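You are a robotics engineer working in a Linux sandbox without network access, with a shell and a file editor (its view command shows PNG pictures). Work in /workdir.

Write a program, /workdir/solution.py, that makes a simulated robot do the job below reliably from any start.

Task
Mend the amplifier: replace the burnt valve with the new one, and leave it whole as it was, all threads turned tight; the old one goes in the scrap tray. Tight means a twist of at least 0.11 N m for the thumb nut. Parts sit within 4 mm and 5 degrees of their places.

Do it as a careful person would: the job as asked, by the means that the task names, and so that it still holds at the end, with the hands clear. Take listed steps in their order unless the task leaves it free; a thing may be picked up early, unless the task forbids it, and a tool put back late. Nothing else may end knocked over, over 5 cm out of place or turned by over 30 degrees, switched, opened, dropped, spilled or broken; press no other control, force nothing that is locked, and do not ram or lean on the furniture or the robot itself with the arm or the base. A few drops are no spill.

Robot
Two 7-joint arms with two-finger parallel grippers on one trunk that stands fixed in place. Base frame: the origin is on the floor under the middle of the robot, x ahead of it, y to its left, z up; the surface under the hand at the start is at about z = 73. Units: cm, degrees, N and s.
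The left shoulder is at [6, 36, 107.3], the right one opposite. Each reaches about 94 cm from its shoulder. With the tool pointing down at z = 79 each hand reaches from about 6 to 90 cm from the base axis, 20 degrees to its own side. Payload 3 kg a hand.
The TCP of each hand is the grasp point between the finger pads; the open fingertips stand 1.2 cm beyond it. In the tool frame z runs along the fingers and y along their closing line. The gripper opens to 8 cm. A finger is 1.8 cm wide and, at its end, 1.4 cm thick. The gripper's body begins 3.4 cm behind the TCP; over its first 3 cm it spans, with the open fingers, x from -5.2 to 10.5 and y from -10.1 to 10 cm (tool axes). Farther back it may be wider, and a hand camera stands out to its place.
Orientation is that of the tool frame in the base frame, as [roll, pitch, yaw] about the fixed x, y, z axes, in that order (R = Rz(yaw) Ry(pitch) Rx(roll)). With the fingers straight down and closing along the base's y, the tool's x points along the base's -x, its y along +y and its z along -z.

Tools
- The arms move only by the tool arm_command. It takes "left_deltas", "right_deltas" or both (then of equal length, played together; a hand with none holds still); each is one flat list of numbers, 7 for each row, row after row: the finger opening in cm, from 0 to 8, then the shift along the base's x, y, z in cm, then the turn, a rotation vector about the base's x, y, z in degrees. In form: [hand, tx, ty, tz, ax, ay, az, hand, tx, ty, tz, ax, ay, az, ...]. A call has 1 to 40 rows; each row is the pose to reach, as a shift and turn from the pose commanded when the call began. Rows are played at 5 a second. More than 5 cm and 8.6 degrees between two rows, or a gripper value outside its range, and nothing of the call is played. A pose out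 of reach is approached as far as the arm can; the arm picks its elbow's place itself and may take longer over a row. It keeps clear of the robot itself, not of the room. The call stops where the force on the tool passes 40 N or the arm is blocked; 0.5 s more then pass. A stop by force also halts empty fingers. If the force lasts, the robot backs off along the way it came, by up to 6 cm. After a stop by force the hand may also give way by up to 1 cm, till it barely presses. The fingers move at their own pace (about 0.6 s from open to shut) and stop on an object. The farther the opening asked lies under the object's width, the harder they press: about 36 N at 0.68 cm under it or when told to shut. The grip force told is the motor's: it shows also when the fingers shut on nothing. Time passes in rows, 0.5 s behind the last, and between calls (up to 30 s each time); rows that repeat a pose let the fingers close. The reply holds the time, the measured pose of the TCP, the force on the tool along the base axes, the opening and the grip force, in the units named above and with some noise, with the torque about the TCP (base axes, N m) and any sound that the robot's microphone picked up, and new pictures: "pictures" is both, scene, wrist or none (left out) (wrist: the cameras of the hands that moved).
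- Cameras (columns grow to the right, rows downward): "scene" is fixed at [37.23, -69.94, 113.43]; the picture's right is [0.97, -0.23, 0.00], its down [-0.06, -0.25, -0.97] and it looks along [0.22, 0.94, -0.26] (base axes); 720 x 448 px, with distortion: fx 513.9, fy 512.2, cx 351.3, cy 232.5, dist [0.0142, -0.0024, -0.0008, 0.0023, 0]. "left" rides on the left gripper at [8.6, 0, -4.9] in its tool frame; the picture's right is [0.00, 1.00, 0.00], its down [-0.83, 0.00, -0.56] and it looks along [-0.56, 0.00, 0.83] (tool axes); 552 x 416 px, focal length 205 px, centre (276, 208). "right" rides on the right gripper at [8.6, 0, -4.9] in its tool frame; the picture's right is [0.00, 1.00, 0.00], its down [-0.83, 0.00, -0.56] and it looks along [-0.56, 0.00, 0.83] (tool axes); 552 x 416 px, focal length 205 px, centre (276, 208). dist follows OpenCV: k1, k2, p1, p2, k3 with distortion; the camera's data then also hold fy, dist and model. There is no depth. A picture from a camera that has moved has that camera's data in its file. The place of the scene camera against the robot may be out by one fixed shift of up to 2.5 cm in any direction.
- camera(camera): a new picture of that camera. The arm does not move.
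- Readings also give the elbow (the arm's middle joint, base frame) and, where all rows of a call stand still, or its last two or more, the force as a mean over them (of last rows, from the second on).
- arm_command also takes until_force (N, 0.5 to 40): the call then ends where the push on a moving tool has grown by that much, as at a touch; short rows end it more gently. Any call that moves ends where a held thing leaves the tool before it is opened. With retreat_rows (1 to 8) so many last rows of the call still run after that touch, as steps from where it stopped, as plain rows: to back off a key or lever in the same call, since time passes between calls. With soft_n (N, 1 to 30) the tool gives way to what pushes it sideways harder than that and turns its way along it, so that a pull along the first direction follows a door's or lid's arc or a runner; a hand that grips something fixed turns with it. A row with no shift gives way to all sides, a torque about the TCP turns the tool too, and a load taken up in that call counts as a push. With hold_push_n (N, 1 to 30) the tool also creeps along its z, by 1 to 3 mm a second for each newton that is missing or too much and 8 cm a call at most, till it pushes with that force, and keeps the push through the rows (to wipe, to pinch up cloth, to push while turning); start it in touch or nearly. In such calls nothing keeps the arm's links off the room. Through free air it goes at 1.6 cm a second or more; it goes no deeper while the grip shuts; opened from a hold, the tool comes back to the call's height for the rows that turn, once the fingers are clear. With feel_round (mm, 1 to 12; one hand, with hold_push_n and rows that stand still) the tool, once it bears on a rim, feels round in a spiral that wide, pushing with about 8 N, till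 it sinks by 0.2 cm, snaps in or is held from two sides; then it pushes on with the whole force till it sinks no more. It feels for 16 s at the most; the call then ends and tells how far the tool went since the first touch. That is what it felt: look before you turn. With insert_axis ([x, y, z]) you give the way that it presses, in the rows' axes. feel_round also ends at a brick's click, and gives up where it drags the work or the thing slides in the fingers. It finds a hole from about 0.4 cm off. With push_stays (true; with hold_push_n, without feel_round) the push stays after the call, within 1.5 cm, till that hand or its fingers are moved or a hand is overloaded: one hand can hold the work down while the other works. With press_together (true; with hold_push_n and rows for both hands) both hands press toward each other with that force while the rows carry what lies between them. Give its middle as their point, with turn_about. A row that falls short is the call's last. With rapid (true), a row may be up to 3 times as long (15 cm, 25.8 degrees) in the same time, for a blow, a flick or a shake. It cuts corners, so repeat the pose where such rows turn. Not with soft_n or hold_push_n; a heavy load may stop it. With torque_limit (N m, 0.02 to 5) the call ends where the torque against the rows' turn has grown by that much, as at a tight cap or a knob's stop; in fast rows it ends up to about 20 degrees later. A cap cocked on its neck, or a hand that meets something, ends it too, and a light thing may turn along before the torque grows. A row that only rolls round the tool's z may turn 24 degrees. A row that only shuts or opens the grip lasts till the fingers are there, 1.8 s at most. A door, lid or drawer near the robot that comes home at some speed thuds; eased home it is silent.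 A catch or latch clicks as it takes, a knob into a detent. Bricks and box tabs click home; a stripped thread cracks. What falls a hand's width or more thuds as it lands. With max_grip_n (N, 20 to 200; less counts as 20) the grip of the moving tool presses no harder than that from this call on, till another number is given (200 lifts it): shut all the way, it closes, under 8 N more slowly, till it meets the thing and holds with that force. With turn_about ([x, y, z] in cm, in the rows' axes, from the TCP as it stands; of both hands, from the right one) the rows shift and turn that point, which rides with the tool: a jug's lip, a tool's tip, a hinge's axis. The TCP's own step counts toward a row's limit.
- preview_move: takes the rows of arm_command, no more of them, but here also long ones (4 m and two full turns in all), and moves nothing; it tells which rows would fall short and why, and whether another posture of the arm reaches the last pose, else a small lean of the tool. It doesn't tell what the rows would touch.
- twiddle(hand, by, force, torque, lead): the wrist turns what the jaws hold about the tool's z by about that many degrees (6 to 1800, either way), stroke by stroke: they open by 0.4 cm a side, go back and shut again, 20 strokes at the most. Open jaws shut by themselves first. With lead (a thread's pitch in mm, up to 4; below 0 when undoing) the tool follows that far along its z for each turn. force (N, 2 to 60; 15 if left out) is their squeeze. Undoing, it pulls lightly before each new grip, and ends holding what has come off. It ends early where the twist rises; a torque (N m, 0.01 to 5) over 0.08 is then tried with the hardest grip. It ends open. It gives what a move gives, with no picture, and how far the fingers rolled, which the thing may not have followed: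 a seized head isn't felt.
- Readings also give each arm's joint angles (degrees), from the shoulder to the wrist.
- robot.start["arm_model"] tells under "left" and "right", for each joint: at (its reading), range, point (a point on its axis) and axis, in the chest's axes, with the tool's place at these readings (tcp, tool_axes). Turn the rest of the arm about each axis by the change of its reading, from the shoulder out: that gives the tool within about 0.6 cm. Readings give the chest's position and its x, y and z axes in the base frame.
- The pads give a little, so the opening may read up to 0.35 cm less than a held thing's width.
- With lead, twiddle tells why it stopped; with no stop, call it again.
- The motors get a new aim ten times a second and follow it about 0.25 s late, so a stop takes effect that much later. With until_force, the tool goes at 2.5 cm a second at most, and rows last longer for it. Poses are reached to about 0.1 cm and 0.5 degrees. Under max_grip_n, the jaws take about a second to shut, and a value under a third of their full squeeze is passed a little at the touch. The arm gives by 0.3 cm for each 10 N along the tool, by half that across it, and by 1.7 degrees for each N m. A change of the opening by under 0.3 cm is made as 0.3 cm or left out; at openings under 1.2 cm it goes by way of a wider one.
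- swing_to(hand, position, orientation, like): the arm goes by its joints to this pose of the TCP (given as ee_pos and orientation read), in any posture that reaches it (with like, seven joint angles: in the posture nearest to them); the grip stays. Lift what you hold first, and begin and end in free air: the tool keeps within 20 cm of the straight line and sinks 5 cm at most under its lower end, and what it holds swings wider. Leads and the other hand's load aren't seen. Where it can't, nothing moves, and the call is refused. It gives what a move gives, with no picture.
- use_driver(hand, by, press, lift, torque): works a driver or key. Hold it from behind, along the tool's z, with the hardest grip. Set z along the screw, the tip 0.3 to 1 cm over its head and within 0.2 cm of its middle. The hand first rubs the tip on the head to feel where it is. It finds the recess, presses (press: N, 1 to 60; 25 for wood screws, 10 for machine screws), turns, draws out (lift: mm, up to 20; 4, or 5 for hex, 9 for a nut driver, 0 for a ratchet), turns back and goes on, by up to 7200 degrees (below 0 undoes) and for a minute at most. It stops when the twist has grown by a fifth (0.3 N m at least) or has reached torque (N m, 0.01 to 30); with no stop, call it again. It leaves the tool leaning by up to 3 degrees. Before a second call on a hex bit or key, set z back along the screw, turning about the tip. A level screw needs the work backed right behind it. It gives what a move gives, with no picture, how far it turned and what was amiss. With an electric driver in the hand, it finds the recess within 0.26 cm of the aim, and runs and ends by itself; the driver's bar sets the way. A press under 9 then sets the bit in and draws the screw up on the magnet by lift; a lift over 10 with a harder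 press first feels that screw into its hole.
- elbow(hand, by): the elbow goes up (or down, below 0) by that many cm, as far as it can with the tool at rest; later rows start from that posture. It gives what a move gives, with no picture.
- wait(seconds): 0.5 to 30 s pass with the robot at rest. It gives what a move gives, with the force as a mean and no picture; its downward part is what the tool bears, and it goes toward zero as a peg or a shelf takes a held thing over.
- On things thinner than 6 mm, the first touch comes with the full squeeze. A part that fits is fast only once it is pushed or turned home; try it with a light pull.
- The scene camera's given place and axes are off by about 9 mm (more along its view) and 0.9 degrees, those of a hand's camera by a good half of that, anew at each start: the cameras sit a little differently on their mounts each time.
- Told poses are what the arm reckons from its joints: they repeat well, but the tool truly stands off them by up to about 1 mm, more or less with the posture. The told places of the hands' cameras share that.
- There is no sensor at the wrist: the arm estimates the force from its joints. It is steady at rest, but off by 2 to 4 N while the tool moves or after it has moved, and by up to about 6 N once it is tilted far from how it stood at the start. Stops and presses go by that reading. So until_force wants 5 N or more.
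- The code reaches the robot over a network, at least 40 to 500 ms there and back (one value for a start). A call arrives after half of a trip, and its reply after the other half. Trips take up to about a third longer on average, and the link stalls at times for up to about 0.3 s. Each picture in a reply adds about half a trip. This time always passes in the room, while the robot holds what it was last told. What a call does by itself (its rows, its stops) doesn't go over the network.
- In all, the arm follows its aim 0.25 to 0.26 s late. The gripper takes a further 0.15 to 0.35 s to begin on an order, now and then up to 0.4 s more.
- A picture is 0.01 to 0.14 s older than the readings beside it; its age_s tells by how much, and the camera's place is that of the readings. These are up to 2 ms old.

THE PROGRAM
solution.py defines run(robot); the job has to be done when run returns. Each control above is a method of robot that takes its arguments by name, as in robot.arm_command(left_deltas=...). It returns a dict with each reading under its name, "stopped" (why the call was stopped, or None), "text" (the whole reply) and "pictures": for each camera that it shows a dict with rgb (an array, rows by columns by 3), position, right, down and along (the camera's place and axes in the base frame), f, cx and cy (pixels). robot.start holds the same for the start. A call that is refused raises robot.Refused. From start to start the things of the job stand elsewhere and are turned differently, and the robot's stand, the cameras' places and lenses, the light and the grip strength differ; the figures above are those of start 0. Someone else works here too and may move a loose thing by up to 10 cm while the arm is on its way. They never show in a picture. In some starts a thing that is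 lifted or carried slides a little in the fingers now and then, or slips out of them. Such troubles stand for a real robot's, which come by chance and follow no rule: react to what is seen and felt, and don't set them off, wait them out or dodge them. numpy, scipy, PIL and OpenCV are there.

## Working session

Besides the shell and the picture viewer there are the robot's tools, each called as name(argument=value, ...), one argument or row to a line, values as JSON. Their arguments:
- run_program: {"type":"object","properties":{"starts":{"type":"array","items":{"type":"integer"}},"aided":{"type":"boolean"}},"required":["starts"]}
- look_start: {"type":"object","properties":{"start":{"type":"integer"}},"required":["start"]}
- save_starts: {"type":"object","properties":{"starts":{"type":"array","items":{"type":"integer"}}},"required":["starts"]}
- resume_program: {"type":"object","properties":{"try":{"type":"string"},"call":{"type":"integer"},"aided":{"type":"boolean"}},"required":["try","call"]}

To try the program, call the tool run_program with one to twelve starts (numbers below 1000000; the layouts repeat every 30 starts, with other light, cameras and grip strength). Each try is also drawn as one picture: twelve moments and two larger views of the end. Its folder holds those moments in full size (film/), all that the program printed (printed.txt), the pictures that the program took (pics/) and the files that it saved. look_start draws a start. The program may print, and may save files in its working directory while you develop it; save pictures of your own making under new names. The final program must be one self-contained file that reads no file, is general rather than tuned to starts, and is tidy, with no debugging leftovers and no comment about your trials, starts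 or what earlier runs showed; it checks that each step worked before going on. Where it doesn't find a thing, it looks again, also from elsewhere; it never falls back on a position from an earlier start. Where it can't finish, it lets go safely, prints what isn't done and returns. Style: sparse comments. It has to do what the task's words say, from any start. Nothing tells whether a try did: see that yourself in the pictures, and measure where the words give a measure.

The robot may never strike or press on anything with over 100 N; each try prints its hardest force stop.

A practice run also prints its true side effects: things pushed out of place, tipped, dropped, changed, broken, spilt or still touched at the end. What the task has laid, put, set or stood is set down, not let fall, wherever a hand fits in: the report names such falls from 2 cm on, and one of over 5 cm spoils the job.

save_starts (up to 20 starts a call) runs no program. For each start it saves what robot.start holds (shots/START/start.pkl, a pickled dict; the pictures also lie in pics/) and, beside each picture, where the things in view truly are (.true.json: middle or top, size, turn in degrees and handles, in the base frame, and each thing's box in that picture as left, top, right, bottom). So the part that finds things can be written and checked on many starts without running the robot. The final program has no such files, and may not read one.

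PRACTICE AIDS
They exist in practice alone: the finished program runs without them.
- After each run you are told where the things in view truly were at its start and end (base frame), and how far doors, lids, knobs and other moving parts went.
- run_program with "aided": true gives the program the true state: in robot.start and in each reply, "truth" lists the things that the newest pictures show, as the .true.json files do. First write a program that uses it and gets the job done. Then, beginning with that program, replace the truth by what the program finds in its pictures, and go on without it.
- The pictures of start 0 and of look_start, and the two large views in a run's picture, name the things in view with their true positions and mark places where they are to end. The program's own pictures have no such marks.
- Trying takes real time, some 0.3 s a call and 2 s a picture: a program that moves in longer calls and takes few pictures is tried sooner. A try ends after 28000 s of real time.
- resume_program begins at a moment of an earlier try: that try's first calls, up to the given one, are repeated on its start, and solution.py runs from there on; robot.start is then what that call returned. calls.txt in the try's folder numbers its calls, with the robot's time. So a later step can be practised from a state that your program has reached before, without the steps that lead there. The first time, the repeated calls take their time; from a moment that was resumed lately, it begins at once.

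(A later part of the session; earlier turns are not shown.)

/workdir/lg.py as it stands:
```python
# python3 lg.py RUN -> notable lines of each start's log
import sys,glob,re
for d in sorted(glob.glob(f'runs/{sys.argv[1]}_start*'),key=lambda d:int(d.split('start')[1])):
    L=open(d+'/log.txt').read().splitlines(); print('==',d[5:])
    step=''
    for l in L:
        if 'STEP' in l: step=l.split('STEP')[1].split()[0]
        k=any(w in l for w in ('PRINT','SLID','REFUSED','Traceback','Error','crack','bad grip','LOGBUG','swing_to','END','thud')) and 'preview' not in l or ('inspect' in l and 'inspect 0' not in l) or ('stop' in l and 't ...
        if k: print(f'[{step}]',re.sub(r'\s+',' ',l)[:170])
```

```bash
cd /workdir && python3 lg.py 045 | cut -c1-190 | head -230
```

```text
== 045_start43
[4]  278 c99 swing_to {'hand': 'right', 'position': [np.float64(45.0), np.float64(-46.0), np.float64(108.0)], 'orientation': [180, 0, 180], 'like': [-20, -25, 5, 140, 0, 60, 
[5]  396 c138 swing_to {'hand': 'left', 'position': [np.float64(45.0), np.float64(46.0), np.float64(108.0)], 'orientation': [180, 0, 180], 'like': [-20, -25, 5, 140, 0, 60, -
[9]  770 c298 swing_to {'hand': 'right', 'position': [np.float64(45.0), np.float64(-46.0), np.float64(108.0)], 'orientation': [180, 0, 180], 'like': [-20, -25, 5, 140, 0, 60,
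[12]  1046 c428 stop left [55.7, 17.81, 90.34] the torque grew by the amount asked; the commanded pose is now the mea
[13]  1178 c479 stop left [61.37, 17.9, 90.28] the torque grew by the amount asked; the commanded pose is now the mea
[14]  1251 c514 PRINT Setback: a thumb nut did not find its stud
[14]  1353 c560 ['heard: thud']
[14]  1448 c581 PRINT Setback: a thumb nut is not on its stud
[14]  1477 c600 #95 inspect 3 ? [47.52, -6.88, 73.98] yaw 162.5 share 0.74 | err [-0.28, 0.02] z 74.0 yaw 72.0 tilt 90
[14]  1511 c620 PRINT Setback: the thumb nut slipped out of the fingers
[14]  1529 c626 swing_to {'hand': 'right', 'position': [np.float64(45.0), np.float64(-46.0), np.float64(108.0)], 'orientation': [180, 0, 180], 'like': [-20, -25, 5, 140, 0, 60
[14]  1547 c637 #102 inspect 3 ? [39.3, -18.56, 73.98] yaw 170.0 share 0.74 | err [-0.2, 0.04] z 74.0 yaw -98.0 tilt 90
[14]  1598 c667 #108 inspect 3 ? [41.32, -13.13, 73.98] yaw 59.0 share 0.69 | err [0.12, 0.17] z 74.0 yaw 150.0 tilt 90
[14]  1648 c696 #114 inspect 3 ? [41.62, -13.48, 73.98] yaw 45.5 share 0.67 | err [0.22, 0.12] z 74.0 yaw 136.0 tilt 90
[14]  1699 c725 #120 inspect 3 ? [41.6, -13.48, 73.98] yaw 45.0 share 0.67 | err [0.2, 0.12] z 74.0 yaw 134.0 tilt 90
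[14]  1748 c753 #126 inspect 3 ? [41.64, -13.51, 73.98] yaw 45.0 share 0.67 | err [0.14, 0.09] z 74.0 yaw 134.0 tilt 90
[14]  1797 c781 #132 inspect 3 ? [41.65, -13.54, 73.98] yaw 41.5 share 0.69 | err [0.15, 0.06] z 74.0 yaw 133.0 tilt 90
[14]  1848 c811 #138 inspect 3 ? [41.55, -13.56, 73.98] yaw 45.5 share 0.67 | err [0.15, 0.14] z 74.0 yaw 136.0 tilt 90
[14]  1899 c840 #144 inspect 3 ? [41.6, -13.48, 73.98] yaw 45.0 share 0.67 | err [0.2, 0.12] z 74.0 yaw 135.0 tilt 90
[14]  1951 c870 #150 inspect 3 ? [41.67, -13.59, 73.98] yaw 45.5 share 0.67 | err [0.17, 0.11] z 74.0 yaw 134.0 tilt 90
[14]  1985 c890 PRINT Setback: the thumb nut could not be laid out for a good grasp
[14]  2013 c905 #157 inspect 3 ? [41.55, -13.49, 73.98] yaw 42.0 share 0.65 | err [0.15, 0.11] z 74.0 yaw 133.0 tilt 90
[14]  2064 c934 #163 inspect 3 ? [41.67, -13.48, 73.98] yaw 45.5 share 0.68 | err [0.17, 0.12] z 74.0 yaw 135.0 tilt 90
[14]  2118 c964 #169 inspect 3 ? [41.62, -13.48, 73.98] yaw 45.0 share 0.66 | err [0.22, 0.12] z 74.0 yaw 134.0 tilt 90
[14]  2176 c996 #175 inspect 3 ? [41.6, -13.64, 73.98] yaw 45.0 share 0.67 | err [0.2, 0.16] z 74.0 yaw 134.0 tilt 90
[14]  2185 c1000 swing_to {'hand': 'right', 'position': [np.float64(45.0), np.float64(-46.0), np.float64(108.0)], 'orientation': [180, 0, 180], 'like': [-20, -25, 5, 140, 0, 6
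[14]  2232 c1027 #181 inspect 3 ? [41.6, -13.43, 73.98] yaw 41.5 share 0.66 | err [0.2, 0.17] z 74.0 yaw 133.0 tilt 90
[14]  2283 c1056 #187 inspect 3 ? [41.62, -13.54, 73.98] yaw 45.5 share 0.66 | err [0.12, 0.16] z 74.0 yaw 136.0 tilt 90
[14]  2301 c1068 PRINT Setback: the thumb nut is no longer where it was seen
[14]  2331 c1085 #195 inspect 2 ? [32.32, -13.2, 74.0] yaw 197.0 share 0.85 | err [-0.18, -0.1] z 73.8 yaw -133.0 tilt 53
[14]  2346 c1096 PRINT Setback: the thumb nut is no longer where it was seen
[14]  2366 c1104 swing_to {'hand': 'right', 'position': [np.float64(45.0), np.float64(-46.0), np.float64(108.0)], 'orientation': [180, 0, 180], 'like': [-20, -25, 5, 140, 0, 6
[14]  2380 c1113 #202 inspect 2 ? [32.26, -13.22, 74.0] yaw 197.5 share 0.84 | err [-0.24, -0.12] z 73.8 yaw -133.0 tilt 53
[14]  2395 c1118 stop right [37.55, -10.31, 74.21] the force on the tool passed its limit at 40 N (the readings are from 
[14]  2395 c1118 PRINT Setback: the thumb nut lay where no hand could grasp it
[14]  2423 c1135 #207 inspect 2 ? [33.59, -12.65, 74.0] yaw 55.0 share 0.84 | err [0.09, 0.15] z 73.8 yaw -151.0 tilt 53
[14]  2588 c1200 stop right [55.41, 0.02, 90.31] the torque grew by the amount asked; the commanded pose is now the mea
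[15]  2607 c1207 swing_to {'hand': 'right', 'position': [np.float64(45.0), np.float64(-46.0), np.float64(108.0)], 'orientation': [180, 0, 180], 'like': [-20, -25, 5, 140, 0, 6
[15]  2737 c1253 stop right [61.08, -0.06, 90.24] the torque grew by the amount asked; the commanded pose is now the mea
[16]  2762 c1264 PRINT The amplifier is mended.
[16]  2762 c1264 END cpu 37
== 045_start44
[4]  269 c100 swing_to {'hand': 'right', 'position': [np.float64(45.0), np.float64(-46.0), np.float64(108.0)], 'orientation': [180, 0, 180], 'like': [-20, -25, 5, 140, 0, 60,
[5]  384 c139 swing_to {'hand': 'left', 'position': [np.float64(45.0), np.float64(46.0), np.float64(108.0)], 'orientation': [180, 0, 180], 'like': [-20, -25, 5, 140, 0, 60, -
[9]  705 c277 swing_to {'hand': 'right', 'position': [np.float64(45.0), np.float64(-46.0), np.float64(108.0)], 'orientation': [180, 0, 180], 'like': [-20, -25, 5, 140, 0, 60,
[12]  1009 c424 stop left [55.71, 17.8, 90.37] the torque grew by the amount asked; the commanded pose is now the mea
[13]  1059 c458 PRINT Setback: the thumb nut slipped out of the fingers
[13]  1085 c473 #88 inspect 2 ? [59.46, 30.64, 74.0] yaw 263.5 share 0.83 | err [-0.04, -0.16] z 73.8 yaw -31.0 tilt 53
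[13]  1130 c502 #94 inspect 2 ? [47.46, 31.51, 74.0] yaw 315.5 share 0.77 | err [0.06, -0.09] z 73.8 yaw 21.0 tilt 53
[13]  1176 c531 #100 inspect 2 ? [47.59, 31.41, 74.0] yaw 315.5 share 0.78 | err [0.09, -0.09] z 73.8 yaw 21.0 tilt 53
[13]  1220 c559 #106 inspect 2 ? [47.53, 31.34, 74.0] yaw 312.0 share 0.78 | err [0.13, -0.16] z 73.8 yaw 20.0 tilt 53
[13]  1265 c587 #112 inspect 2 ? [47.49, 31.48, 74.0] yaw -42.0 share 0.78 | err [0.09, -0.12] z 73.8 yaw 23.0 tilt 53
[13]  1310 c616 #118 inspect 2 ? [47.6, 31.44, 74.0] yaw 312.0 share 0.78 | err [0.1, -0.16] z 73.8 yaw 20.0 tilt 53
[13]  1355 c644 #124 inspect 2 ? [47.49, 31.48, 74.0] yaw -42.0 share 0.78 | err [0.09, -0.12] z 73.8 yaw 22.0 tilt 53
[13]  1400 c673 #130 inspect 2 ? [47.52, 31.48, 74.0] yaw 312.0 share 0.78 | err [0.02, -0.12] z 73.8 yaw 20.0 tilt 53
[13]  1445 c701 #136 inspect 2 ? [47.57, 31.45, 74.0] yaw 318.5 share 0.77 | err [0.07, -0.15] z 73.8 yaw 23.0 tilt 53
[13]  1474 c720 PRINT Setback: the thumb nut could not be laid out for a good grasp
[13]  1500 c735 #143 inspect 2 ? [47.52, 31.39, 74.0] yaw -45.5 share 0.77 | err [0.02, -0.11] z 73.8 yaw 20.0 tilt 53
[13]  1544 c763 #149 inspect 2 ? [47.47, 31.4, 74.0] yaw 312.0 share 0.78 | err [0.07, -0.1] z 73.8 yaw 21.0 tilt 53
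[13]  1590 c792 #155 inspect 2 ? [47.61, 31.55, 74.0] yaw -45.5 share 0.76 | err [0.01, -0.05] z 73.8 yaw 23.0 tilt 53
[13]  1638 c822 #161 inspect 2 ? [47.48, 31.5, 74.0] yaw 315.0 share 0.76 | err [0.08, -0.1] z 73.8 yaw 23.0 tilt 53
[13]  1645 c826 swing_to {'hand': 'left', 'position': [np.float64(45.0), np.float64(46.0), np.float64(108.0)], 'orientation': [180, 0, 180], 'like': [-20, -25, 5, 140, 0, 60, 
[13]  1686 c852 #167 inspect 2 ? [47.5, 31.49, 74.0] yaw -42.0 share 0.78 | err [0.0, -0.11] z 73.8 yaw 22.0 tilt 53
[13]  1732 c881 #173 inspect 2 ? [47.61, 31.37, 74.0] yaw -45.5 share 0.77 | err [0.01, -0.13] z 73.8 yaw 21.0 tilt 53
[13]  1778 c910 #179 inspect 2 ? [47.51, 31.49, 74.0] yaw -45.5 share 0.77 | err [0.01, -0.11] z 73.8 yaw 21.0 tilt 53
[13]  1822 c938 #185 inspect 2 ? [47.56, 31.42, 74.0] yaw -45.5 share 0.76 | err [0.06, -0.08] z 73.8 yaw 21.0 tilt 53
[13]  1830 c942 swing_to {'hand': 'left', 'position': [np.float64(45.0), np.float64(46.0), np.float64(108.0)], 'orientation': [180, 0, 180], 'like': [-20, -25, 5, 140, 0, 60, 
[13]  1872 c969 #191 inspect 2 ? [47.58, 31.49, 74.0] yaw -45.5 share 0.78 | err [0.08, -0.11] z 73.8 yaw 21.0 tilt 53
[13]  1900 c987 PRINT Setback: the thumb nut could not be laid out for a good grasp
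[13]  1926 c1002 #198 inspect 2 ? [47.61, 31.42, 74.0] yaw 315.5 share 0.78 | err [0.11, -0.08] z 73.8 yaw 22.0 tilt 53
[13]  1971 c1031 #204 inspect 2 ? [47.59, 31.41, 74.0] yaw 315.5 share 0.77 | err [0.09, -0.09] z 73.8 yaw 21.0 tilt 53
[13]  2016 c1059 #210 inspect 2 ? [47.49, 31.48, 74.0] yaw 312.0 share 0.78 | err [-0.01, -0.02] z 73.8 yaw 21.0 tilt 53
[13]  2064 c1089 #216 inspect 2 ? [47.5, 31.42, 74.0] yaw -42.0 share 0.75 | err [0.0, -0.08] z 73.8 yaw 24.0 tilt 53
[13]  2072 c1093 swing_to {'hand': 'left', 'position': [np.float64(45.0), np.float64(46.0), np.float64(108.0)], 'orientation': [180, 0, 180], 'like': [-20, -25, 5, 140, 0, 60,
[13]  2113 c1119 #222 inspect 2 ? [47.54, 31.42, 74.0] yaw -45.5 share 0.77 | err [0.04, -0.08] z 73.8 yaw 20.0 tilt 53
[13]  2158 c1148 #228 inspect 2 ? [47.49, 31.48, 74.0] yaw 312.0 share 0.77 | err [-0.01, -0.12] z 73.8 yaw 21.0 tilt 53
[13]  2205 c1177 #234 inspect 2 ? [47.42, 31.55, 74.0] yaw 315.0 share 0.76 | err [0.02, -0.05] z 73.8 yaw 24.0 tilt 53
[13]  2252 c1206 #240 inspect 2 ? [47.51, 31.41, 74.0] yaw 318.5 share 0.75 | err [0.01, -0.09] z 73.8 yaw 23.0 tilt 53
[13]  2298 c1235 #246 inspect 2 ? [47.54, 31.4, 74.0] yaw 312.0 share 0.76 | err [0.04, -0.1] z 73.8 yaw 20.0 tilt 53
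[13]  2306 c1239 swing_to {'hand': 'left', 'position': [np.float64(45.0), np.float64(46.0), np.float64(108.0)], 'orientation': [180, 0, 180], 'like': [-20, -25, 5, 140, 0, 60,
[13]  2332 c1256 PRINT Setback: the thumb nut could not be laid out for a good grasp
[13]  2358 c1271 #253 inspect 2 ? [47.45, 31.51, 74.0] yaw 315.0 share 0.78 | err [0.05, -0.09] z 73.8 yaw 22.0 tilt 53
[13]  2402 c1299 #259 inspect 2 ? [47.54, 31.43, 74.0] yaw -45.5 share 0.77 | err [0.04, -0.07] z 73.8 yaw 22.0 tilt 53
[13]  2448 c1328 #265 inspect 2 ? [47.53, 31.48, 74.0] yaw -45.5 share 0.78 | err [0.03, -0.12] z 73.8 yaw 22.0 tilt 53
[13]  2494 c1357 #271 inspect 2 ? [47.5, 31.51, 74.0] yaw 315.0 share 0.76 | err [0.1, -0.09] z 73.8 yaw 22.0 tilt 53
[13]  2539 c1386 #277 inspect 2 ? [47.49, 31.47, 74.0] yaw -45.5 share 0.77 | err [0.09, -0.13] z 73.8 yaw 22.0 tilt 53
[13]  2547 c1390 swing_to {'hand': 'left', 'position': [np.float64(45.0), np.float64(46.0), np.float64(108.0)], 'orientation': [180, 0, 180], 'like': [-20, -25, 5, 140, 0, 60,
[13]  2590 c1417 #283 inspect 2 ? [47.44, 31.54, 74.0] yaw 318.5 share 0.77 | err [0.04, -0.06] z 73.8 yaw 22.0 tilt 53
[13]  2635 c1446 #289 inspect 2 ? [47.49, 31.41, 74.0] yaw 312.0 share 0.78 | err [-0.01, -0.09] z 73.8 yaw 20.0 tilt 53
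[13]  2680 c1474 #295 inspect 2 ? [47.44, 31.45, 74.0] yaw -42.0 share 0.77 | err [0.04, -0.05] z 73.8 yaw 22.0 tilt 53
[13]  2727 c1503 #301 inspect 2 ? [47.62, 31.48, 74.0] yaw 311.5 share 0.77 | err [0.02, -0.12] z 73.8 yaw 21.0 tilt 53
[13]  2736 c1510 swing_to {'hand': 'left', 'position': [np.float64(45.0), np.float64(46.0), np.float64(108.0)], 'orientation': [180, 0, 180], 'like': [-20, -25, 5, 140, 0, 60,
[13]  2759 c1523 PRINT Setback: the thumb nut could not be laid out for a good grasp
[13]  2784 c1538 #308 inspect 2 ? [47.53, 31.45, 74.0] yaw -42.0 share 0.76 | err [0.03, -0.05] z 73.8 yaw 24.0 tilt 53
[13]  2829 c1566 #314 inspect 2 ? [47.56, 31.44, 74.0] yaw -42.0 share 0.79 | err [0.06, -0.06] z 73.8 yaw 21.0 tilt 53
[13]  2874 c1594 #320 inspect 2 ? [47.49, 31.5, 74.0] yaw 312.0 share 0.78 | err [-0.01, -0.1] z 73.8 yaw 19.0 tilt 53
[13]  2920 c1623 #326 inspect 2 ? [47.43, 31.43, 74.0] yaw 312.0 share 0.78 | err [0.03, -0.07] z 73.8 yaw 21.0 tilt 53
[13]  2939 c1636 PRINT Setback: the thumb nut slipped out of the fingers
[13]  2964 c1651 #333 inspect 3 ? [45.44, 30.55, 73.98] yaw 211.5 share 0.66 | err [-0.26, -0.15] z 74.0 yaw -61.0 tilt 90
[13]  3014 c1680 #339 inspect 3 ? [47.71, 31.16, 73.98] yaw -14.0 share 0.75 | err [0.21, -0.04] z 74.0 yaw 74.0 tilt 90
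[13]  3059 c1708 #345 inspect 3 ? [47.51, 31.43, 73.98] yaw -3.5 share 0.71 | err [0.21, 0.03] z 74.0 yaw 88.0 tilt 90
[13]  3103 c1737 #351 inspect 3 ? [47.61, 31.55, 73.98] yaw 3.5 share 0.69 | err [0.21, 0.05] z 74.0 yaw 93.0 tilt 90
[13]  3149 c1766 #357 inspect 3 ? [47.56, 31.45, 73.98] yaw 3.0 share 0.71 | err [0.26, 0.05] z 74.0 yaw 89.0 tilt 90
[13]  3198 c1799 #365 inspect 3 ? [47.4, 31.55, 73.98] yaw -4.0 share 0.70 | err [0.2, 0.05] z 74.0 yaw 86.0 tilt 90
[13]  3244 c1828 #371 inspect 3 ? [47.53, 31.5, 73.98] yaw 3.0 share 0.70 | err [0.23, -0.0] z 74.0 yaw 92.0 tilt 90
[13]  3291 c1858 #377 inspect 3 ? [47.38, 31.45, 73.98] yaw -0.5 share 0.69 | err [0.18, -0.05] z 74.0 yaw 89.0 tilt 90
[13]  3299 c1862 swing_to {'hand': 'left', 'position': [np.float64(45.0), np.float64(46.0), np.float64(108.0)], 'orientation': [180, 0, 180], 'like': [-20, -25, 5, 140, 0, 60,
[13]  3341 c1888 #383 inspect 3 ? [47.56, 31.41, 73.98] yaw -0.5 share 0.71 | err [0.16, 0.01] z 74.0 yaw 89.0 tilt 90
[13]  3370 c1907 PRINT Setback: the thumb nut could not be laid out for a good grasp
[13]  3396 c1922 #390 inspect 3 ? [47.45, 31.42, 73.98] yaw 0.0 share 0.69 | err [0.15, 0.02] z 74.0 yaw 91.0 tilt 90
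[13]  3439 c1950 #396 inspect 3 ? [47.51, 31.43, 73.98] yaw 3.0 share 0.70 | err [0.21, 0.03] z 74.0 yaw 91.0 tilt 90
[13]  3484 c1979 #402 inspect 3 ? [47.51, 31.55, 73.98] yaw 357.0 share 0.70 | err [0.21, -0.05] z 74.0 yaw 88.0 tilt 90
[13]  3492 c1983 swing_to {'hand': 'left', 'position': [np.float64(45.0), np.float64(46.0), np.float64(108.0)], 'orientation': [180, 0, 180], 'like': [-20, -25, 5, 140, 0, 60,
[13]  3510 c1996 PRINT Setback: the thumb nut slipped out of the fingers
[13]  3534 c2011 #409 inspect 2 ? [45.68, 29.25, 74.0] yaw -14.0 share 0.70 | err [0.08, -0.05] z 73.8 yaw 14.0 tilt 53
[13]  3593 c2043 swing_to {'hand': 'left', 'position': [np.float64(45.0), np.float64(46.0), np.float64(108.0)], 'orientation': [180, 0, 180], 'like': [-20, -25, 5, 140, 0, 60,
[13]  3696 c2077 stop left [61.33, 17.87, 90.29] the torque grew by the amount asked; the commanded pose is now the mea
[14]  3827 c2128 stop right [55.79, 0.26, 90.32] the torque grew by the amount asked; the commanded pose is now the mea
[15]  4016 c2218 stop right [61.33, 0.33, 90.3] the torque grew by the amount asked; the commanded pose is now the mea
[16]  4039 c2229 PRINT The amplifier is mended.
[16]  4039 c2229 END cpu 75
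== 045_start45
[4]  252 c101 swing_to {'hand': 'right', 'position': [np.float64(45.0), np.float64(-46.0), np.float64(108.0)], 'orientation': [180, 0, 180], 'like': [-20, -25, 5, 140, 0, 60,
[5]  359 c140 swing_to {'hand': 'left', 'position': [np.float64(45.0), np.float64(46.0), np.float64(108.0)], 'orientation': [180, 0, 180], 'like': [-20, -25, 5, 140, 0, 60, -
[12]  864 c386 stop left [55.78, 17.91, 90.34] the torque grew by the amount asked; the commanded pose is now the mea
[13]  984 c436 stop left [61.35, 17.92, 90.31] the torque grew by the amount asked; the commanded pose is now the mea
[14]  1126 c493 stop right [55.67, 0.29, 90.34] the torque grew by the amount asked; the commanded pose is now the mea
[15]  1248 c543 stop right [61.44, 0.26, 90.31] the torque grew by the amount asked; the commanded pose is now the mea
[16]  1268 c554 PRINT The amplifier is mended.
[16]  1268 c554 END cpu 12
== 045_start46
[4]  243 c100 swing_to {'hand': 'right', 'position': [np.float64(45.0), np.float64(-46.0), np.float64(108.0)], 'orientation': [180, 0, 180], 'like': [-20, -25, 5, 140, 0, 60,
[6]  451 c170 swing_to {'hand': 'left', 'position': [np.float64(45.0), np.float64(46.0), np.float64(108.0)], 'orientation': [180, 0, 180], 'like': [-20, -25, 5, 140, 0, 60, -
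[9]  640 c289 PRINT Setback: the new valve slipped out of the fingers
[12]  909 c431 stop left [55.74, 22.87, 90.29] the torque grew by the amount asked; the commanded pose is now the mea
[13]  1030 c483 stop left [61.31, 22.87, 90.24] the torque grew by the amount asked; the commanded pose is now the mea
[14]  1153 c535 stop right [55.9, 5.13, 90.36] the torque grew by the amount asked; the commanded pose is now the mea
[15]  1289 c591 stop right [61.44, 5.15, 90.29] the torque grew by the amount asked; the commanded pose is now the mea
[16]  1310 c602 PRINT The amplifier is mended.
[16]  1310 c602 END cpu 14
== 045_start47
[2]  60 c46 PRINT Setback: a thumb nut is not on its stud
[2]  69 c51 PRINT Setback: a thumb nut is on its stud after all
[2]  92 c68 PRINT Setback: a thumb nut is not on its stud
[2]  100 c73 PRINT Setback: a thumb nut is on its stud after all
[2]  123 c90 PRINT Setback: a thumb nut is not on its stud
[2]  132 c95 PRINT Setback: a thumb nut is on its stud after all
[3]  262 c149 PRINT Setback: there is no room to lay the thumb nut down
[3]  282 c162 PRINT Setback: there is no room to lay the thumb nut down
[3]  303 c175 PRINT Setback: there is no room to lay the thumb nut down
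[3]  324 c188 PRINT Setback: there is no room to lay the thumb nut down
[3]  344 c201 PRINT Setback: there is no room to lay the thumb nut down
[3]  365 c214 PRINT Setback: there is no room to lay the thumb nut down
[3]  387 c227 PRINT Setback: there is no room to lay the thumb nut down
[3]  408 c240 PRINT Setback: there is no room to lay the thumb nut down
[3]  428 c253 PRINT Setback: there is no room to lay the thumb nut down
[4]  440 c259 PRINT Not done: take a thumb nut off; take a thumb nut off; take a thumb nut off; take the cage off; take the damper off; put the burnt valve in the scrap tray;
[4]  440 c259 END cpu 34
== 045_start48
[6]  472 c174 swing_to {'hand': 'left', 'position': [np.float64(45.0), np.float64(46.0), np.float64(108.0)], 'orientation': [180, 0, 180], 'like': [-20, -25, 5, 140, 0, 60, -
[12]  894 c390 stop left [55.78, 22.85, 90.34] the torque grew by the amount asked; the commanded pose is now the mea
[13]  1014 c441 stop left [61.35, 22.82, 90.3] the torque grew by the amount asked; the commanded pose is now the mea
[14]  1052 c466 PRINT Setback: the thumb nut is no longer where it was seen
[14]  1198 c522 stop right [55.81, 5.31, 90.3] the torque grew by the amount asked; the commanded pose is now the mea
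[15]  1244 c555 #92 hold SLID pose [0.05, -0.0, 1.09] 0.2 now ([0.05, -0.0, 1.09], 0.2) | true [0.04, -0.01, 1.33] tilt 0
[15]  1244 c555 PRINT Setback: a thumb nut has slid in the fingers
[15]  1384 c613 stop right [61.39, 5.15, 90.32] the torque grew by the amount asked; the commanded pose is now the mea
[16]  1406 c624 PRINT The amplifier is mended.
[16]  1406 c624 END cpu 14
== 045_start49
[4]  257 c101 swing_to {'hand': 'right', 'position': [np.float64(45.0), np.float64(-46.0), np.float64(108.0)], 'orientation': [180, 0, 180], 'like': [-20, -25, 5, 140, 0, 60,
[5]  369 c140 swing_to {'hand': 'left', 'position': [np.float64(45.0), np.float64(46.0), np.float64(108.0)], 'orientation': [180, 0, 180], 'like': [-20, -25, 5, 140, 0, 60, -
[11]  790 c361 PRINT Setback: the valve cage is no longer where it was seen
[12]  955 c437 stop left [55.77, 7.8, 90.28] the torque grew by the amount asked; the commanded pose is now the mea
[13]  1074 c487 stop left [61.36, 7.71, 90.3] the torque grew by the amount asked; the commanded pose is now the mea
[14]  1200 c538 stop right [55.76, -9.83, 90.34] the torque grew by the amount asked; the commanded pose is now the mea
[15]  1214 c545 swing_to {'hand': 'right', 'position': [np.float64(45.0), np.float64(-46.0), np.float64(108.0)], 'orientation': [180, 0, 180], 'like': [-20, -25, 5, 140, 0, 60
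[15]  1329 c591 stop right [61.36, -9.82, 90.29] the torque grew by the amount asked; the commanded pose is now the mea
[16]  1351 c602 PRINT The amplifier is mended.
[16]  1351 c602 END cpu 14
== 045_start50
[4]  245 c100 swing_to {'hand': 'right', 'position': [np.float64(45.0), np.float64(-46.0), np.float64(108.0)], 'orientation': [180, 0, 180], 'like': [-20, -25, 5, 140, 0, 60,
[5]  350 c140 swing_to {'hand': 'left', 'position': [np.float64(45.0), np.float64(46.0), np.float64(108.0)], 'orientation': [180, 0, 180], 'like': [-20, -25, 5, 140, 0, 60, -
[9]  683 c302 swing_to {'hand': 'right', 'position': [np.float64(45.0), np.float64(-46.0), np.float64(108.0)], 'orientation': [180, 0, 180], 'like': [-20, -25, 5, 140, 0, 60,
[12]  893 c412 stop left [55.78, 17.84, 90.3] the torque grew by the amount asked; the commanded pose is now the mea
[13]  1020 c464 stop left [61.45, 17.75, 90.3] the torque grew by the amount asked; the commanded pose is now the mea
[14]  1151 c516 stop right [55.82, 0.13, 90.24] the torque grew by the amount asked; the commanded pose is now the mea
[15]  1269 c566 stop right [61.45, 0.26, 90.32] the torque grew by the amount asked; the commanded pose is now the mea
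[16]  1287 c577 PRINT The amplifier is mended.
[16]  1287 c577 END cpu 13
== 045_start51
[4]  286 c99 swing_to {'hand': 'right', 'position': [np.float64(45.0), np.float64(-46.0), np.float64(108.0)], 'orientation': [180, 0, 180], 'like': [-20, -25, 5, 140, 0, 60, 
[5]  407 c138 swing_to {'hand': 'left', 'position': [np.float64(45.0), np.float64(46.0), np.float64(108.0)], 'orientation': [180, 0, 180], 'like': [-20, -25, 5, 140, 0, 60, -
[12]  1012 c386 stop left [60.81, 17.83, 90.28] the torque grew by the amount asked; the commanded pose is now the mea
[13]  1149 c436 stop left [66.39, 17.77, 90.35] the torque grew by the amount asked; the commanded pose is now the mea
[14]  1298 c490 stop right [60.81, 0.17, 90.24] the torque grew by the amount asked; the commanded pose is now the mea
[15]  1441 c542 stop right [66.39, 0.13, 90.23] the torque grew by the amount asked; the commanded pose is now the mea
[16]  1466 c553 PRINT The amplifier is mended.
[16]  1466 c553 END cpu 12
== 045_start52
[5]  406 c137 swing_to {'hand': 'left', 'position': [np.float64(45.0), np.float64(46.0), np.float64(108.0)], 'orientation': [180, 0, 180], 'like': [-20, -25, 5, 140, 0, 60, -
[9]  754 c274 swing_to {'hand': 'right', 'position': [np.float64(45.0), np.float64(-46.0), np.float64(108.0)], 'orientation': [180, 0, 180], 'like': [-20, -25, 5, 140, 0, 60,
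[12]  1007 c382 stop left [55.79, 27.78, 90.31] the torque grew by the amount asked; the commanded pose is now the mea
[13]  1145 c433 stop left [61.4, 27.8, 90.28] the torque grew by the amount asked; the commanded pose is now the mea
[14]  1288 c485 stop right [55.89, 10.15, 90.31] the torque grew by the amount asked; the commanded pose is now the mea
[15]  1426 c535 stop right [61.39, 10.18, 90.31] the torque grew by the amount asked; the commanded pose is now the mea
[16]  1452 c546 PRINT The amplifier is mended.
[16]  1452 c546 END cpu 12
== 045_start53
[2]  138 c57 ['heard: thud']
[2]  138 c57 PRINT Setback: the thumb nut slipped out of the fingers
[4]  260 c100 swing_to {'hand': 'right', 'position': [np.float64(45.0), np.float64(-46.0), np.float64(108.0)], 'orientation': [180, 0, 180], 'like': [-20, -25, 5, 140, 0, 60,
[4]  355 c128 ['heard: thud']
[4]  355 c128 PRINT Setback: the thumb nut slipped out of the fingers
[7]  531 c202 swing_to {'hand': 'left', 'position': [np.float64(45.0), np.float64(46.0), np.float64(108.0)], 'orientation': [180, 0, 180], 'like': [-20, -25, 5, 140, 0, 60, -
[9]  744 c310 swing_to {'hand': 'right', 'position': [np.float64(45.0), np.float64(-46.0), np.float64(108.0)], 'orientation': [180, 0, 180], 'like': [-20, -25, 5, 140, 0, 60,
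[12]  1027 c441 stop left [60.77, 7.81, 90.3] the torque grew by the amount asked; the commanded pose is now the mea
[13]  1050 c457 #82 inspect 1 ? [52.73, 28.93, 73.42] yaw 0.0 share 0.75 | err [0.03, 0.03] z 73.6 yaw 3.0 tilt 180
[13]  1208 c520 stop left [66.39, 7.81, 90.28] the torque grew by the amount asked; the commanded pose is now the mea
[14]  1343 c572 stop right [60.8, -9.8, 90.27] the torque grew by the amount asked; the commanded pose is now the mea
[15]  1360 c579 swing_to {'hand': 'right', 'position': [np.float64(45.0), np.float64(-46.0), np.float64(108.0)], 'orientation': [180, 0, 180], 'like': [-20, -25, 5, 140, 0, 60
[15]  1382 c591 #102 inspect 1 ? [64.04, -15.72, 73.42] yaw 0.0 share 0.51 | err [-0.06, -0.02] z 73.6 yaw -174.0 tilt 180
[15]  1425 c613 PRINT Setback: the right hand did not get where it was sent
[15]  1438 c619 swing_to {'hand': 'right', 'position': [np.float64(45.0), np.float64(-46.0), np.float64(108.0)], 'orientation': [180, 0, 180], 'like': [-20, -25, 5, 140, 0, 60
[15]  1457 c630 #109 inspect 2 ? [49.87, -23.11, 74.0] yaw 145.0 share 0.84 | err [-0.23, 0.09] z 73.8 yaw -99.0 tilt 53
[15]  1469 c640 PRINT Setback: the thumb nut is no longer where it was seen
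[15]  1496 c655 #116 inspect 2 ? [49.89, -23.11, 74.0] yaw 142.0 share 0.83 | err [-0.21, 0.09] z 73.8 yaw -99.0 tilt 53
[15]  1651 c721 stop right [66.35, -9.78, 90.28] the torque grew by the amount asked; the commanded pose is now the mea
[16]  1669 c728 swing_to {'hand': 'right', 'position': [np.float64(45.0), np.float64(-46.0), np.float64(108.0)], 'orientation': [180, 0, 180], 'like': [-20, -25, 5, 140, 0, 60
```

```bash
cd /workdir && ls runs | tail -30; ls runs/045_start47; ls shots | head -40; df -h /workdir | tail -1; nproc; free -g
```

```text
040_start32
040_start33
040_start34
040_start35
040_start36
040_start37
040_start38
040_start39
040_start40
040_start41
040_start42
041_start31
041_start40
042_start36
042_start38
043_start32
043_start33
044_start32
045_start43
045_start44
045_start45
045_start46
045_start47
045_start48
045_start49
045_start50
045_start51
045_start52
045_start53
045_start54
calls.txt
film.png
log.txt
meta.jsonl
printed.txt
solution.py
state.jsonl
0
1
10
11
12
13
14
15
16
17
18
19
2
20
21
22
23
24
25
26
27
28
29
3
4
5
6
7
8
9
/dev/vda        252G  1.8G   80G   3% /
2
               total        used        free      shared  buff/cache   available
Mem:               3           0           3           0           0           3
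Swap:              0           0           0
```

```bash
cd /workdir && grep -n "" runs/045_start44/log.txt | awk '$2>1040 && $2<1230' | cut -c1-210; echo ......; grep -n "" runs/045_start44/log.txt | awk '$2>3490 && $2<3640' | cut -c1-210
```

```text
124:  1045 c449   #83 again NUT [47.49, 31.4, 73.88] yaw 0.0 share 0.97 | err [-0.01, -0.0] z 73.6 yaw -82.0 tilt 0
125:  1047 c451   #84 again NUT [47.5, 31.39, 73.88] yaw 0.0 share 0.97 | err [0.0, -0.01] z 73.6 yaw -82.0 tilt 0
126:  1053 c454   grip left thumb nut 1.91 32.9 [47.45, 31.41, 74.4] handy
127:  1059 c458    stop left [59.5, 31.56, 85.82] the held thing left the tool; the commanded pose is now the measured o
128:  1059 c458 PRINT Setback: the thumb nut slipped out of the fingers
129:  1070 c464   #85 check_amp [-0.02, 0.05] 0.5 alike 0.76
130:  1073 c466   #86 find left ANY_NUT [59.21, 30.44, 73.8] yaw 0.0 share 1.00 | err [-0.29, -0.36] z 73.8 yaw -31.0 tilt 53
131:  1085 c473   #88 inspect 2 ? [59.46, 30.64, 74.0] yaw 263.5 share 0.83 | err [-0.04, -0.16] z 73.8 yaw -31.0 tilt 53
132:  1090 c479   #89 berth [47.5, 31.4] -45.0
133:  1096 c482   #90 again ? [59.46, 30.64, 74.0] yaw 263.5 share 0.83 | err [-0.04, -0.16] z 73.8 yaw -31.0 tilt 53
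134:  1097 c484   #91 again ? [59.46, 30.64, 74.0] yaw 263.5 share 0.83 | err [-0.04, -0.16] z 73.8 yaw -31.0 tilt 53
135:  1102 c486   grip left thumb nut 1.94 33.2 [59.46, 30.66, 74.32] ([0.0, 0.0, 1.3], 'z', [0.0, 0.0, -1.0], 'turn', 0)
136:  1112 c490    stop left [47.51, 31.49, 74.31] touch
137:  1119 c495   #92 find left ANY_NUT [47.36, 31.81, 73.8] yaw 0.0 share 1.00 | err [-0.04, 0.21] z 73.8 yaw 21.0 tilt 53
138:  1130 c502   #94 inspect 2 ? [47.46, 31.51, 74.0] yaw 315.5 share 0.77 | err [0.06, -0.09] z 73.8 yaw 21.0 tilt 53
139:  1136 c507   #95 berth [47.5, 31.4] -45.0
140:  1140 c510   #96 again ? [47.46, 31.51, 74.0] yaw 315.5 share 0.77 | err [0.06, -0.09] z 73.8 yaw 21.0 tilt 53
141:  1142 c512   #97 again ? [47.46, 31.51, 74.0] yaw 315.5 share 0.77 | err [0.06, -0.09] z 73.8 yaw 21.0 tilt 53
142:  1148 c515   grip left thumb nut 1.88 32.5 [47.45, 31.53, 74.28] ([0.0, 0.0, 1.3], 'z', [0.0, 0.0, -1.0], 'turn', 0)
143:  1157 c519    stop left [47.56, 31.46, 74.27] touch
144:  1164 c524   #98 find left ANY_NUT [47.59, 31.16, 73.8] yaw 0.0 share 1.00 | err [0.09, -0.34] z 73.8 yaw 21.0 tilt 53
145:  1176 c531   #100 inspect 2 ? [47.59, 31.41, 74.0] yaw 315.5 share 0.78 | err [0.09, -0.09] z 73.8 yaw 21.0 tilt 53
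146:  1181 c536   #101 berth [47.5, 31.4] -45.0
147:  1186 c539   #102 again ? [47.59, 31.41, 74.0] yaw 315.5 share 0.78 | err [0.09, -0.09] z 73.8 yaw 21.0 tilt 53
148:  1188 c541   #103 again ? [47.59, 31.41, 74.0] yaw 315.5 share 0.78 | err [0.09, -0.09] z 73.8 yaw 21.0 tilt 53
149:  1193 c543   grip left thumb nut 1.88 32.9 [47.58, 31.38, 74.34] ([0.0, 0.0, 1.3], 'z', [-0.0, 0.0, -1.0], 'turn', 0)
150:  1201 c547    stop left [47.52, 31.36, 74.29] touch
151:  1209 c552   #104 find left ANY_NUT [47.33, 31.54, 73.8] yaw 0.0 share 1.00 | err [-0.07, 0.04] z 73.8 yaw 20.0 tilt 53
152:  1220 c559   #106 inspect 2 ? [47.53, 31.34, 74.0] yaw 312.0 share 0.78 | err [0.13, -0.16] z 73.8 yaw 20.0 tilt 53
153:  1226 c564   #107 berth [47.5, 31.4] -45.0
......
565:  3492 c1983     swing_to {'hand': 'left', 'position': [np.float64(45.0), np.float64(46.0), np.float64(108.0)], 'orientation': [180, 0, 180], 'like': [-20, -25, 5, 140, 0, 60, -15]}
566:  3494 c1984    POSTURE left False [52.0, 31.0, 97.0] [-14.4, -5.7, 19.9, 141.3, 3.1, 44.3, 3.3]
567:  3494 c1986   #403 berth [47.5, 31.4] 0.0
568:  3500 c1989   #404 again ? [47.51, 31.55, 73.98] yaw 357.0 share 0.70 | err [0.21, -0.05] z 74.0 yaw 88.0 tilt 90
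569:  3502 c1991   #405 again ? [47.51, 31.55, 73.98] yaw 357.0 share 0.70 | err [0.21, -0.05] z 74.0 yaw 88.0 tilt 90
570:  3506 c1993   grip left thumb nut 1.97 32.6 [47.44, 31.57, 74.25] ([0.0, 0.0, 1.3], 'z', [-0.0, -0.0, -1.0], 'turn', 0)
571:  3510 c1996    stop left [47.52, 31.53, 78.78] the held thing left the tool; the commanded pose is now the measured o
572:  3510 c1996 PRINT Setback: the thumb nut slipped out of the fingers
573:  3521 c2002   #406 check_amp [0.0, -0.15] 0.1 alike 0.75
574:  3524 c2004   #407 find left ANY_NUT [45.43, 29.25, 73.8] yaw 0.0 share 1.00 | err [-0.17, -0.05] z 73.8 yaw 14.0 tilt 53
575:  3534 c2011   #409 inspect 2 ? [45.68, 29.25, 74.0] yaw -14.0 share 0.70 | err [0.08, -0.05] z 73.8 yaw 14.0 tilt 53
576:  3539 c2016   #410 berth [49.0, 31.4] -45.0
577:  3544 c2019   #411 again ? [45.68, 29.25, 74.0] yaw -14.0 share 0.70 | err [0.08, -0.05] z 73.8 yaw 14.0 tilt 53
578:  3546 c2021   #412 again ? [45.68, 29.25, 74.0] yaw -14.0 share 0.70 | err [0.08, -0.05] z 73.8 yaw 14.0 tilt 53
579:  3551 c2023   grip left thumb nut 1.91 32.9 [45.78, 29.23, 74.63] ([0.1, 0.0, 1.6], 'z', [-0.56, 0.14, -0.82], 'turn', 53)
580:  3560 c2027    stop left [48.68, 31.81, 74.44] touch
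581:  3567 c2030    POSTURE left True [48.0, 33.0, 96.0] [-124.5, 27.6, 120.0, 158.4, -24.2, 26.0, -27.9]
582:  3570 c2032   #413 find left ANY_NUT [48.94, 31.28, 73.8] yaw 0.0 share 1.00 | err [-0.06, -0.22] z 73.6 yaw -27.0 tilt 0
583:  3583 c2039   #415 inspect 0 NUT [48.99, 31.53, 73.88] yaw 0.0 share 0.76 | err [-0.01, 0.03] z 73.6 yaw -27.0 tilt 0
584:  3593 c2043     swing_to {'hand': 'left', 'position': [np.float64(45.0), np.float64(46.0), np.float64(108.0)], 'orientation': [180, 0, 180], 'like': [-20, -25, 5, 140, 0, 60, -15]}
585:  3596 c2044    POSTURE left False [49.0, 32.0, 96.0] [-9.3, -10.4, 15.3, 148.1, 4.1, 42.0, -27.2]
586:  3598 c2046   #416 again NUT [49.02, 31.46, 73.88] yaw 0.0 share 0.97 | err [0.02, -0.04] z 73.6 yaw -27.0 tilt 0
587:  3600 c2048   #417 again NUT [48.99, 31.47, 73.88] yaw 0.0 share 0.97 | err [-0.01, -0.03] z 73.6 yaw -27.0 tilt 0
588:  3606 c2051   grip left thumb nut 1.86 33.4 [49.04, 31.45, 74.5] handy
589:  3616 c2058   #418 hold  pose [0.0, 0.0, 0.54] 0.0 now ([-0.04, -0.03, 0.67], 1.0) | true [0.01, 0.06, 0.85] tilt 0
590:  3621 c2060    stop left [61.34, 17.81, 90.9] touch
```

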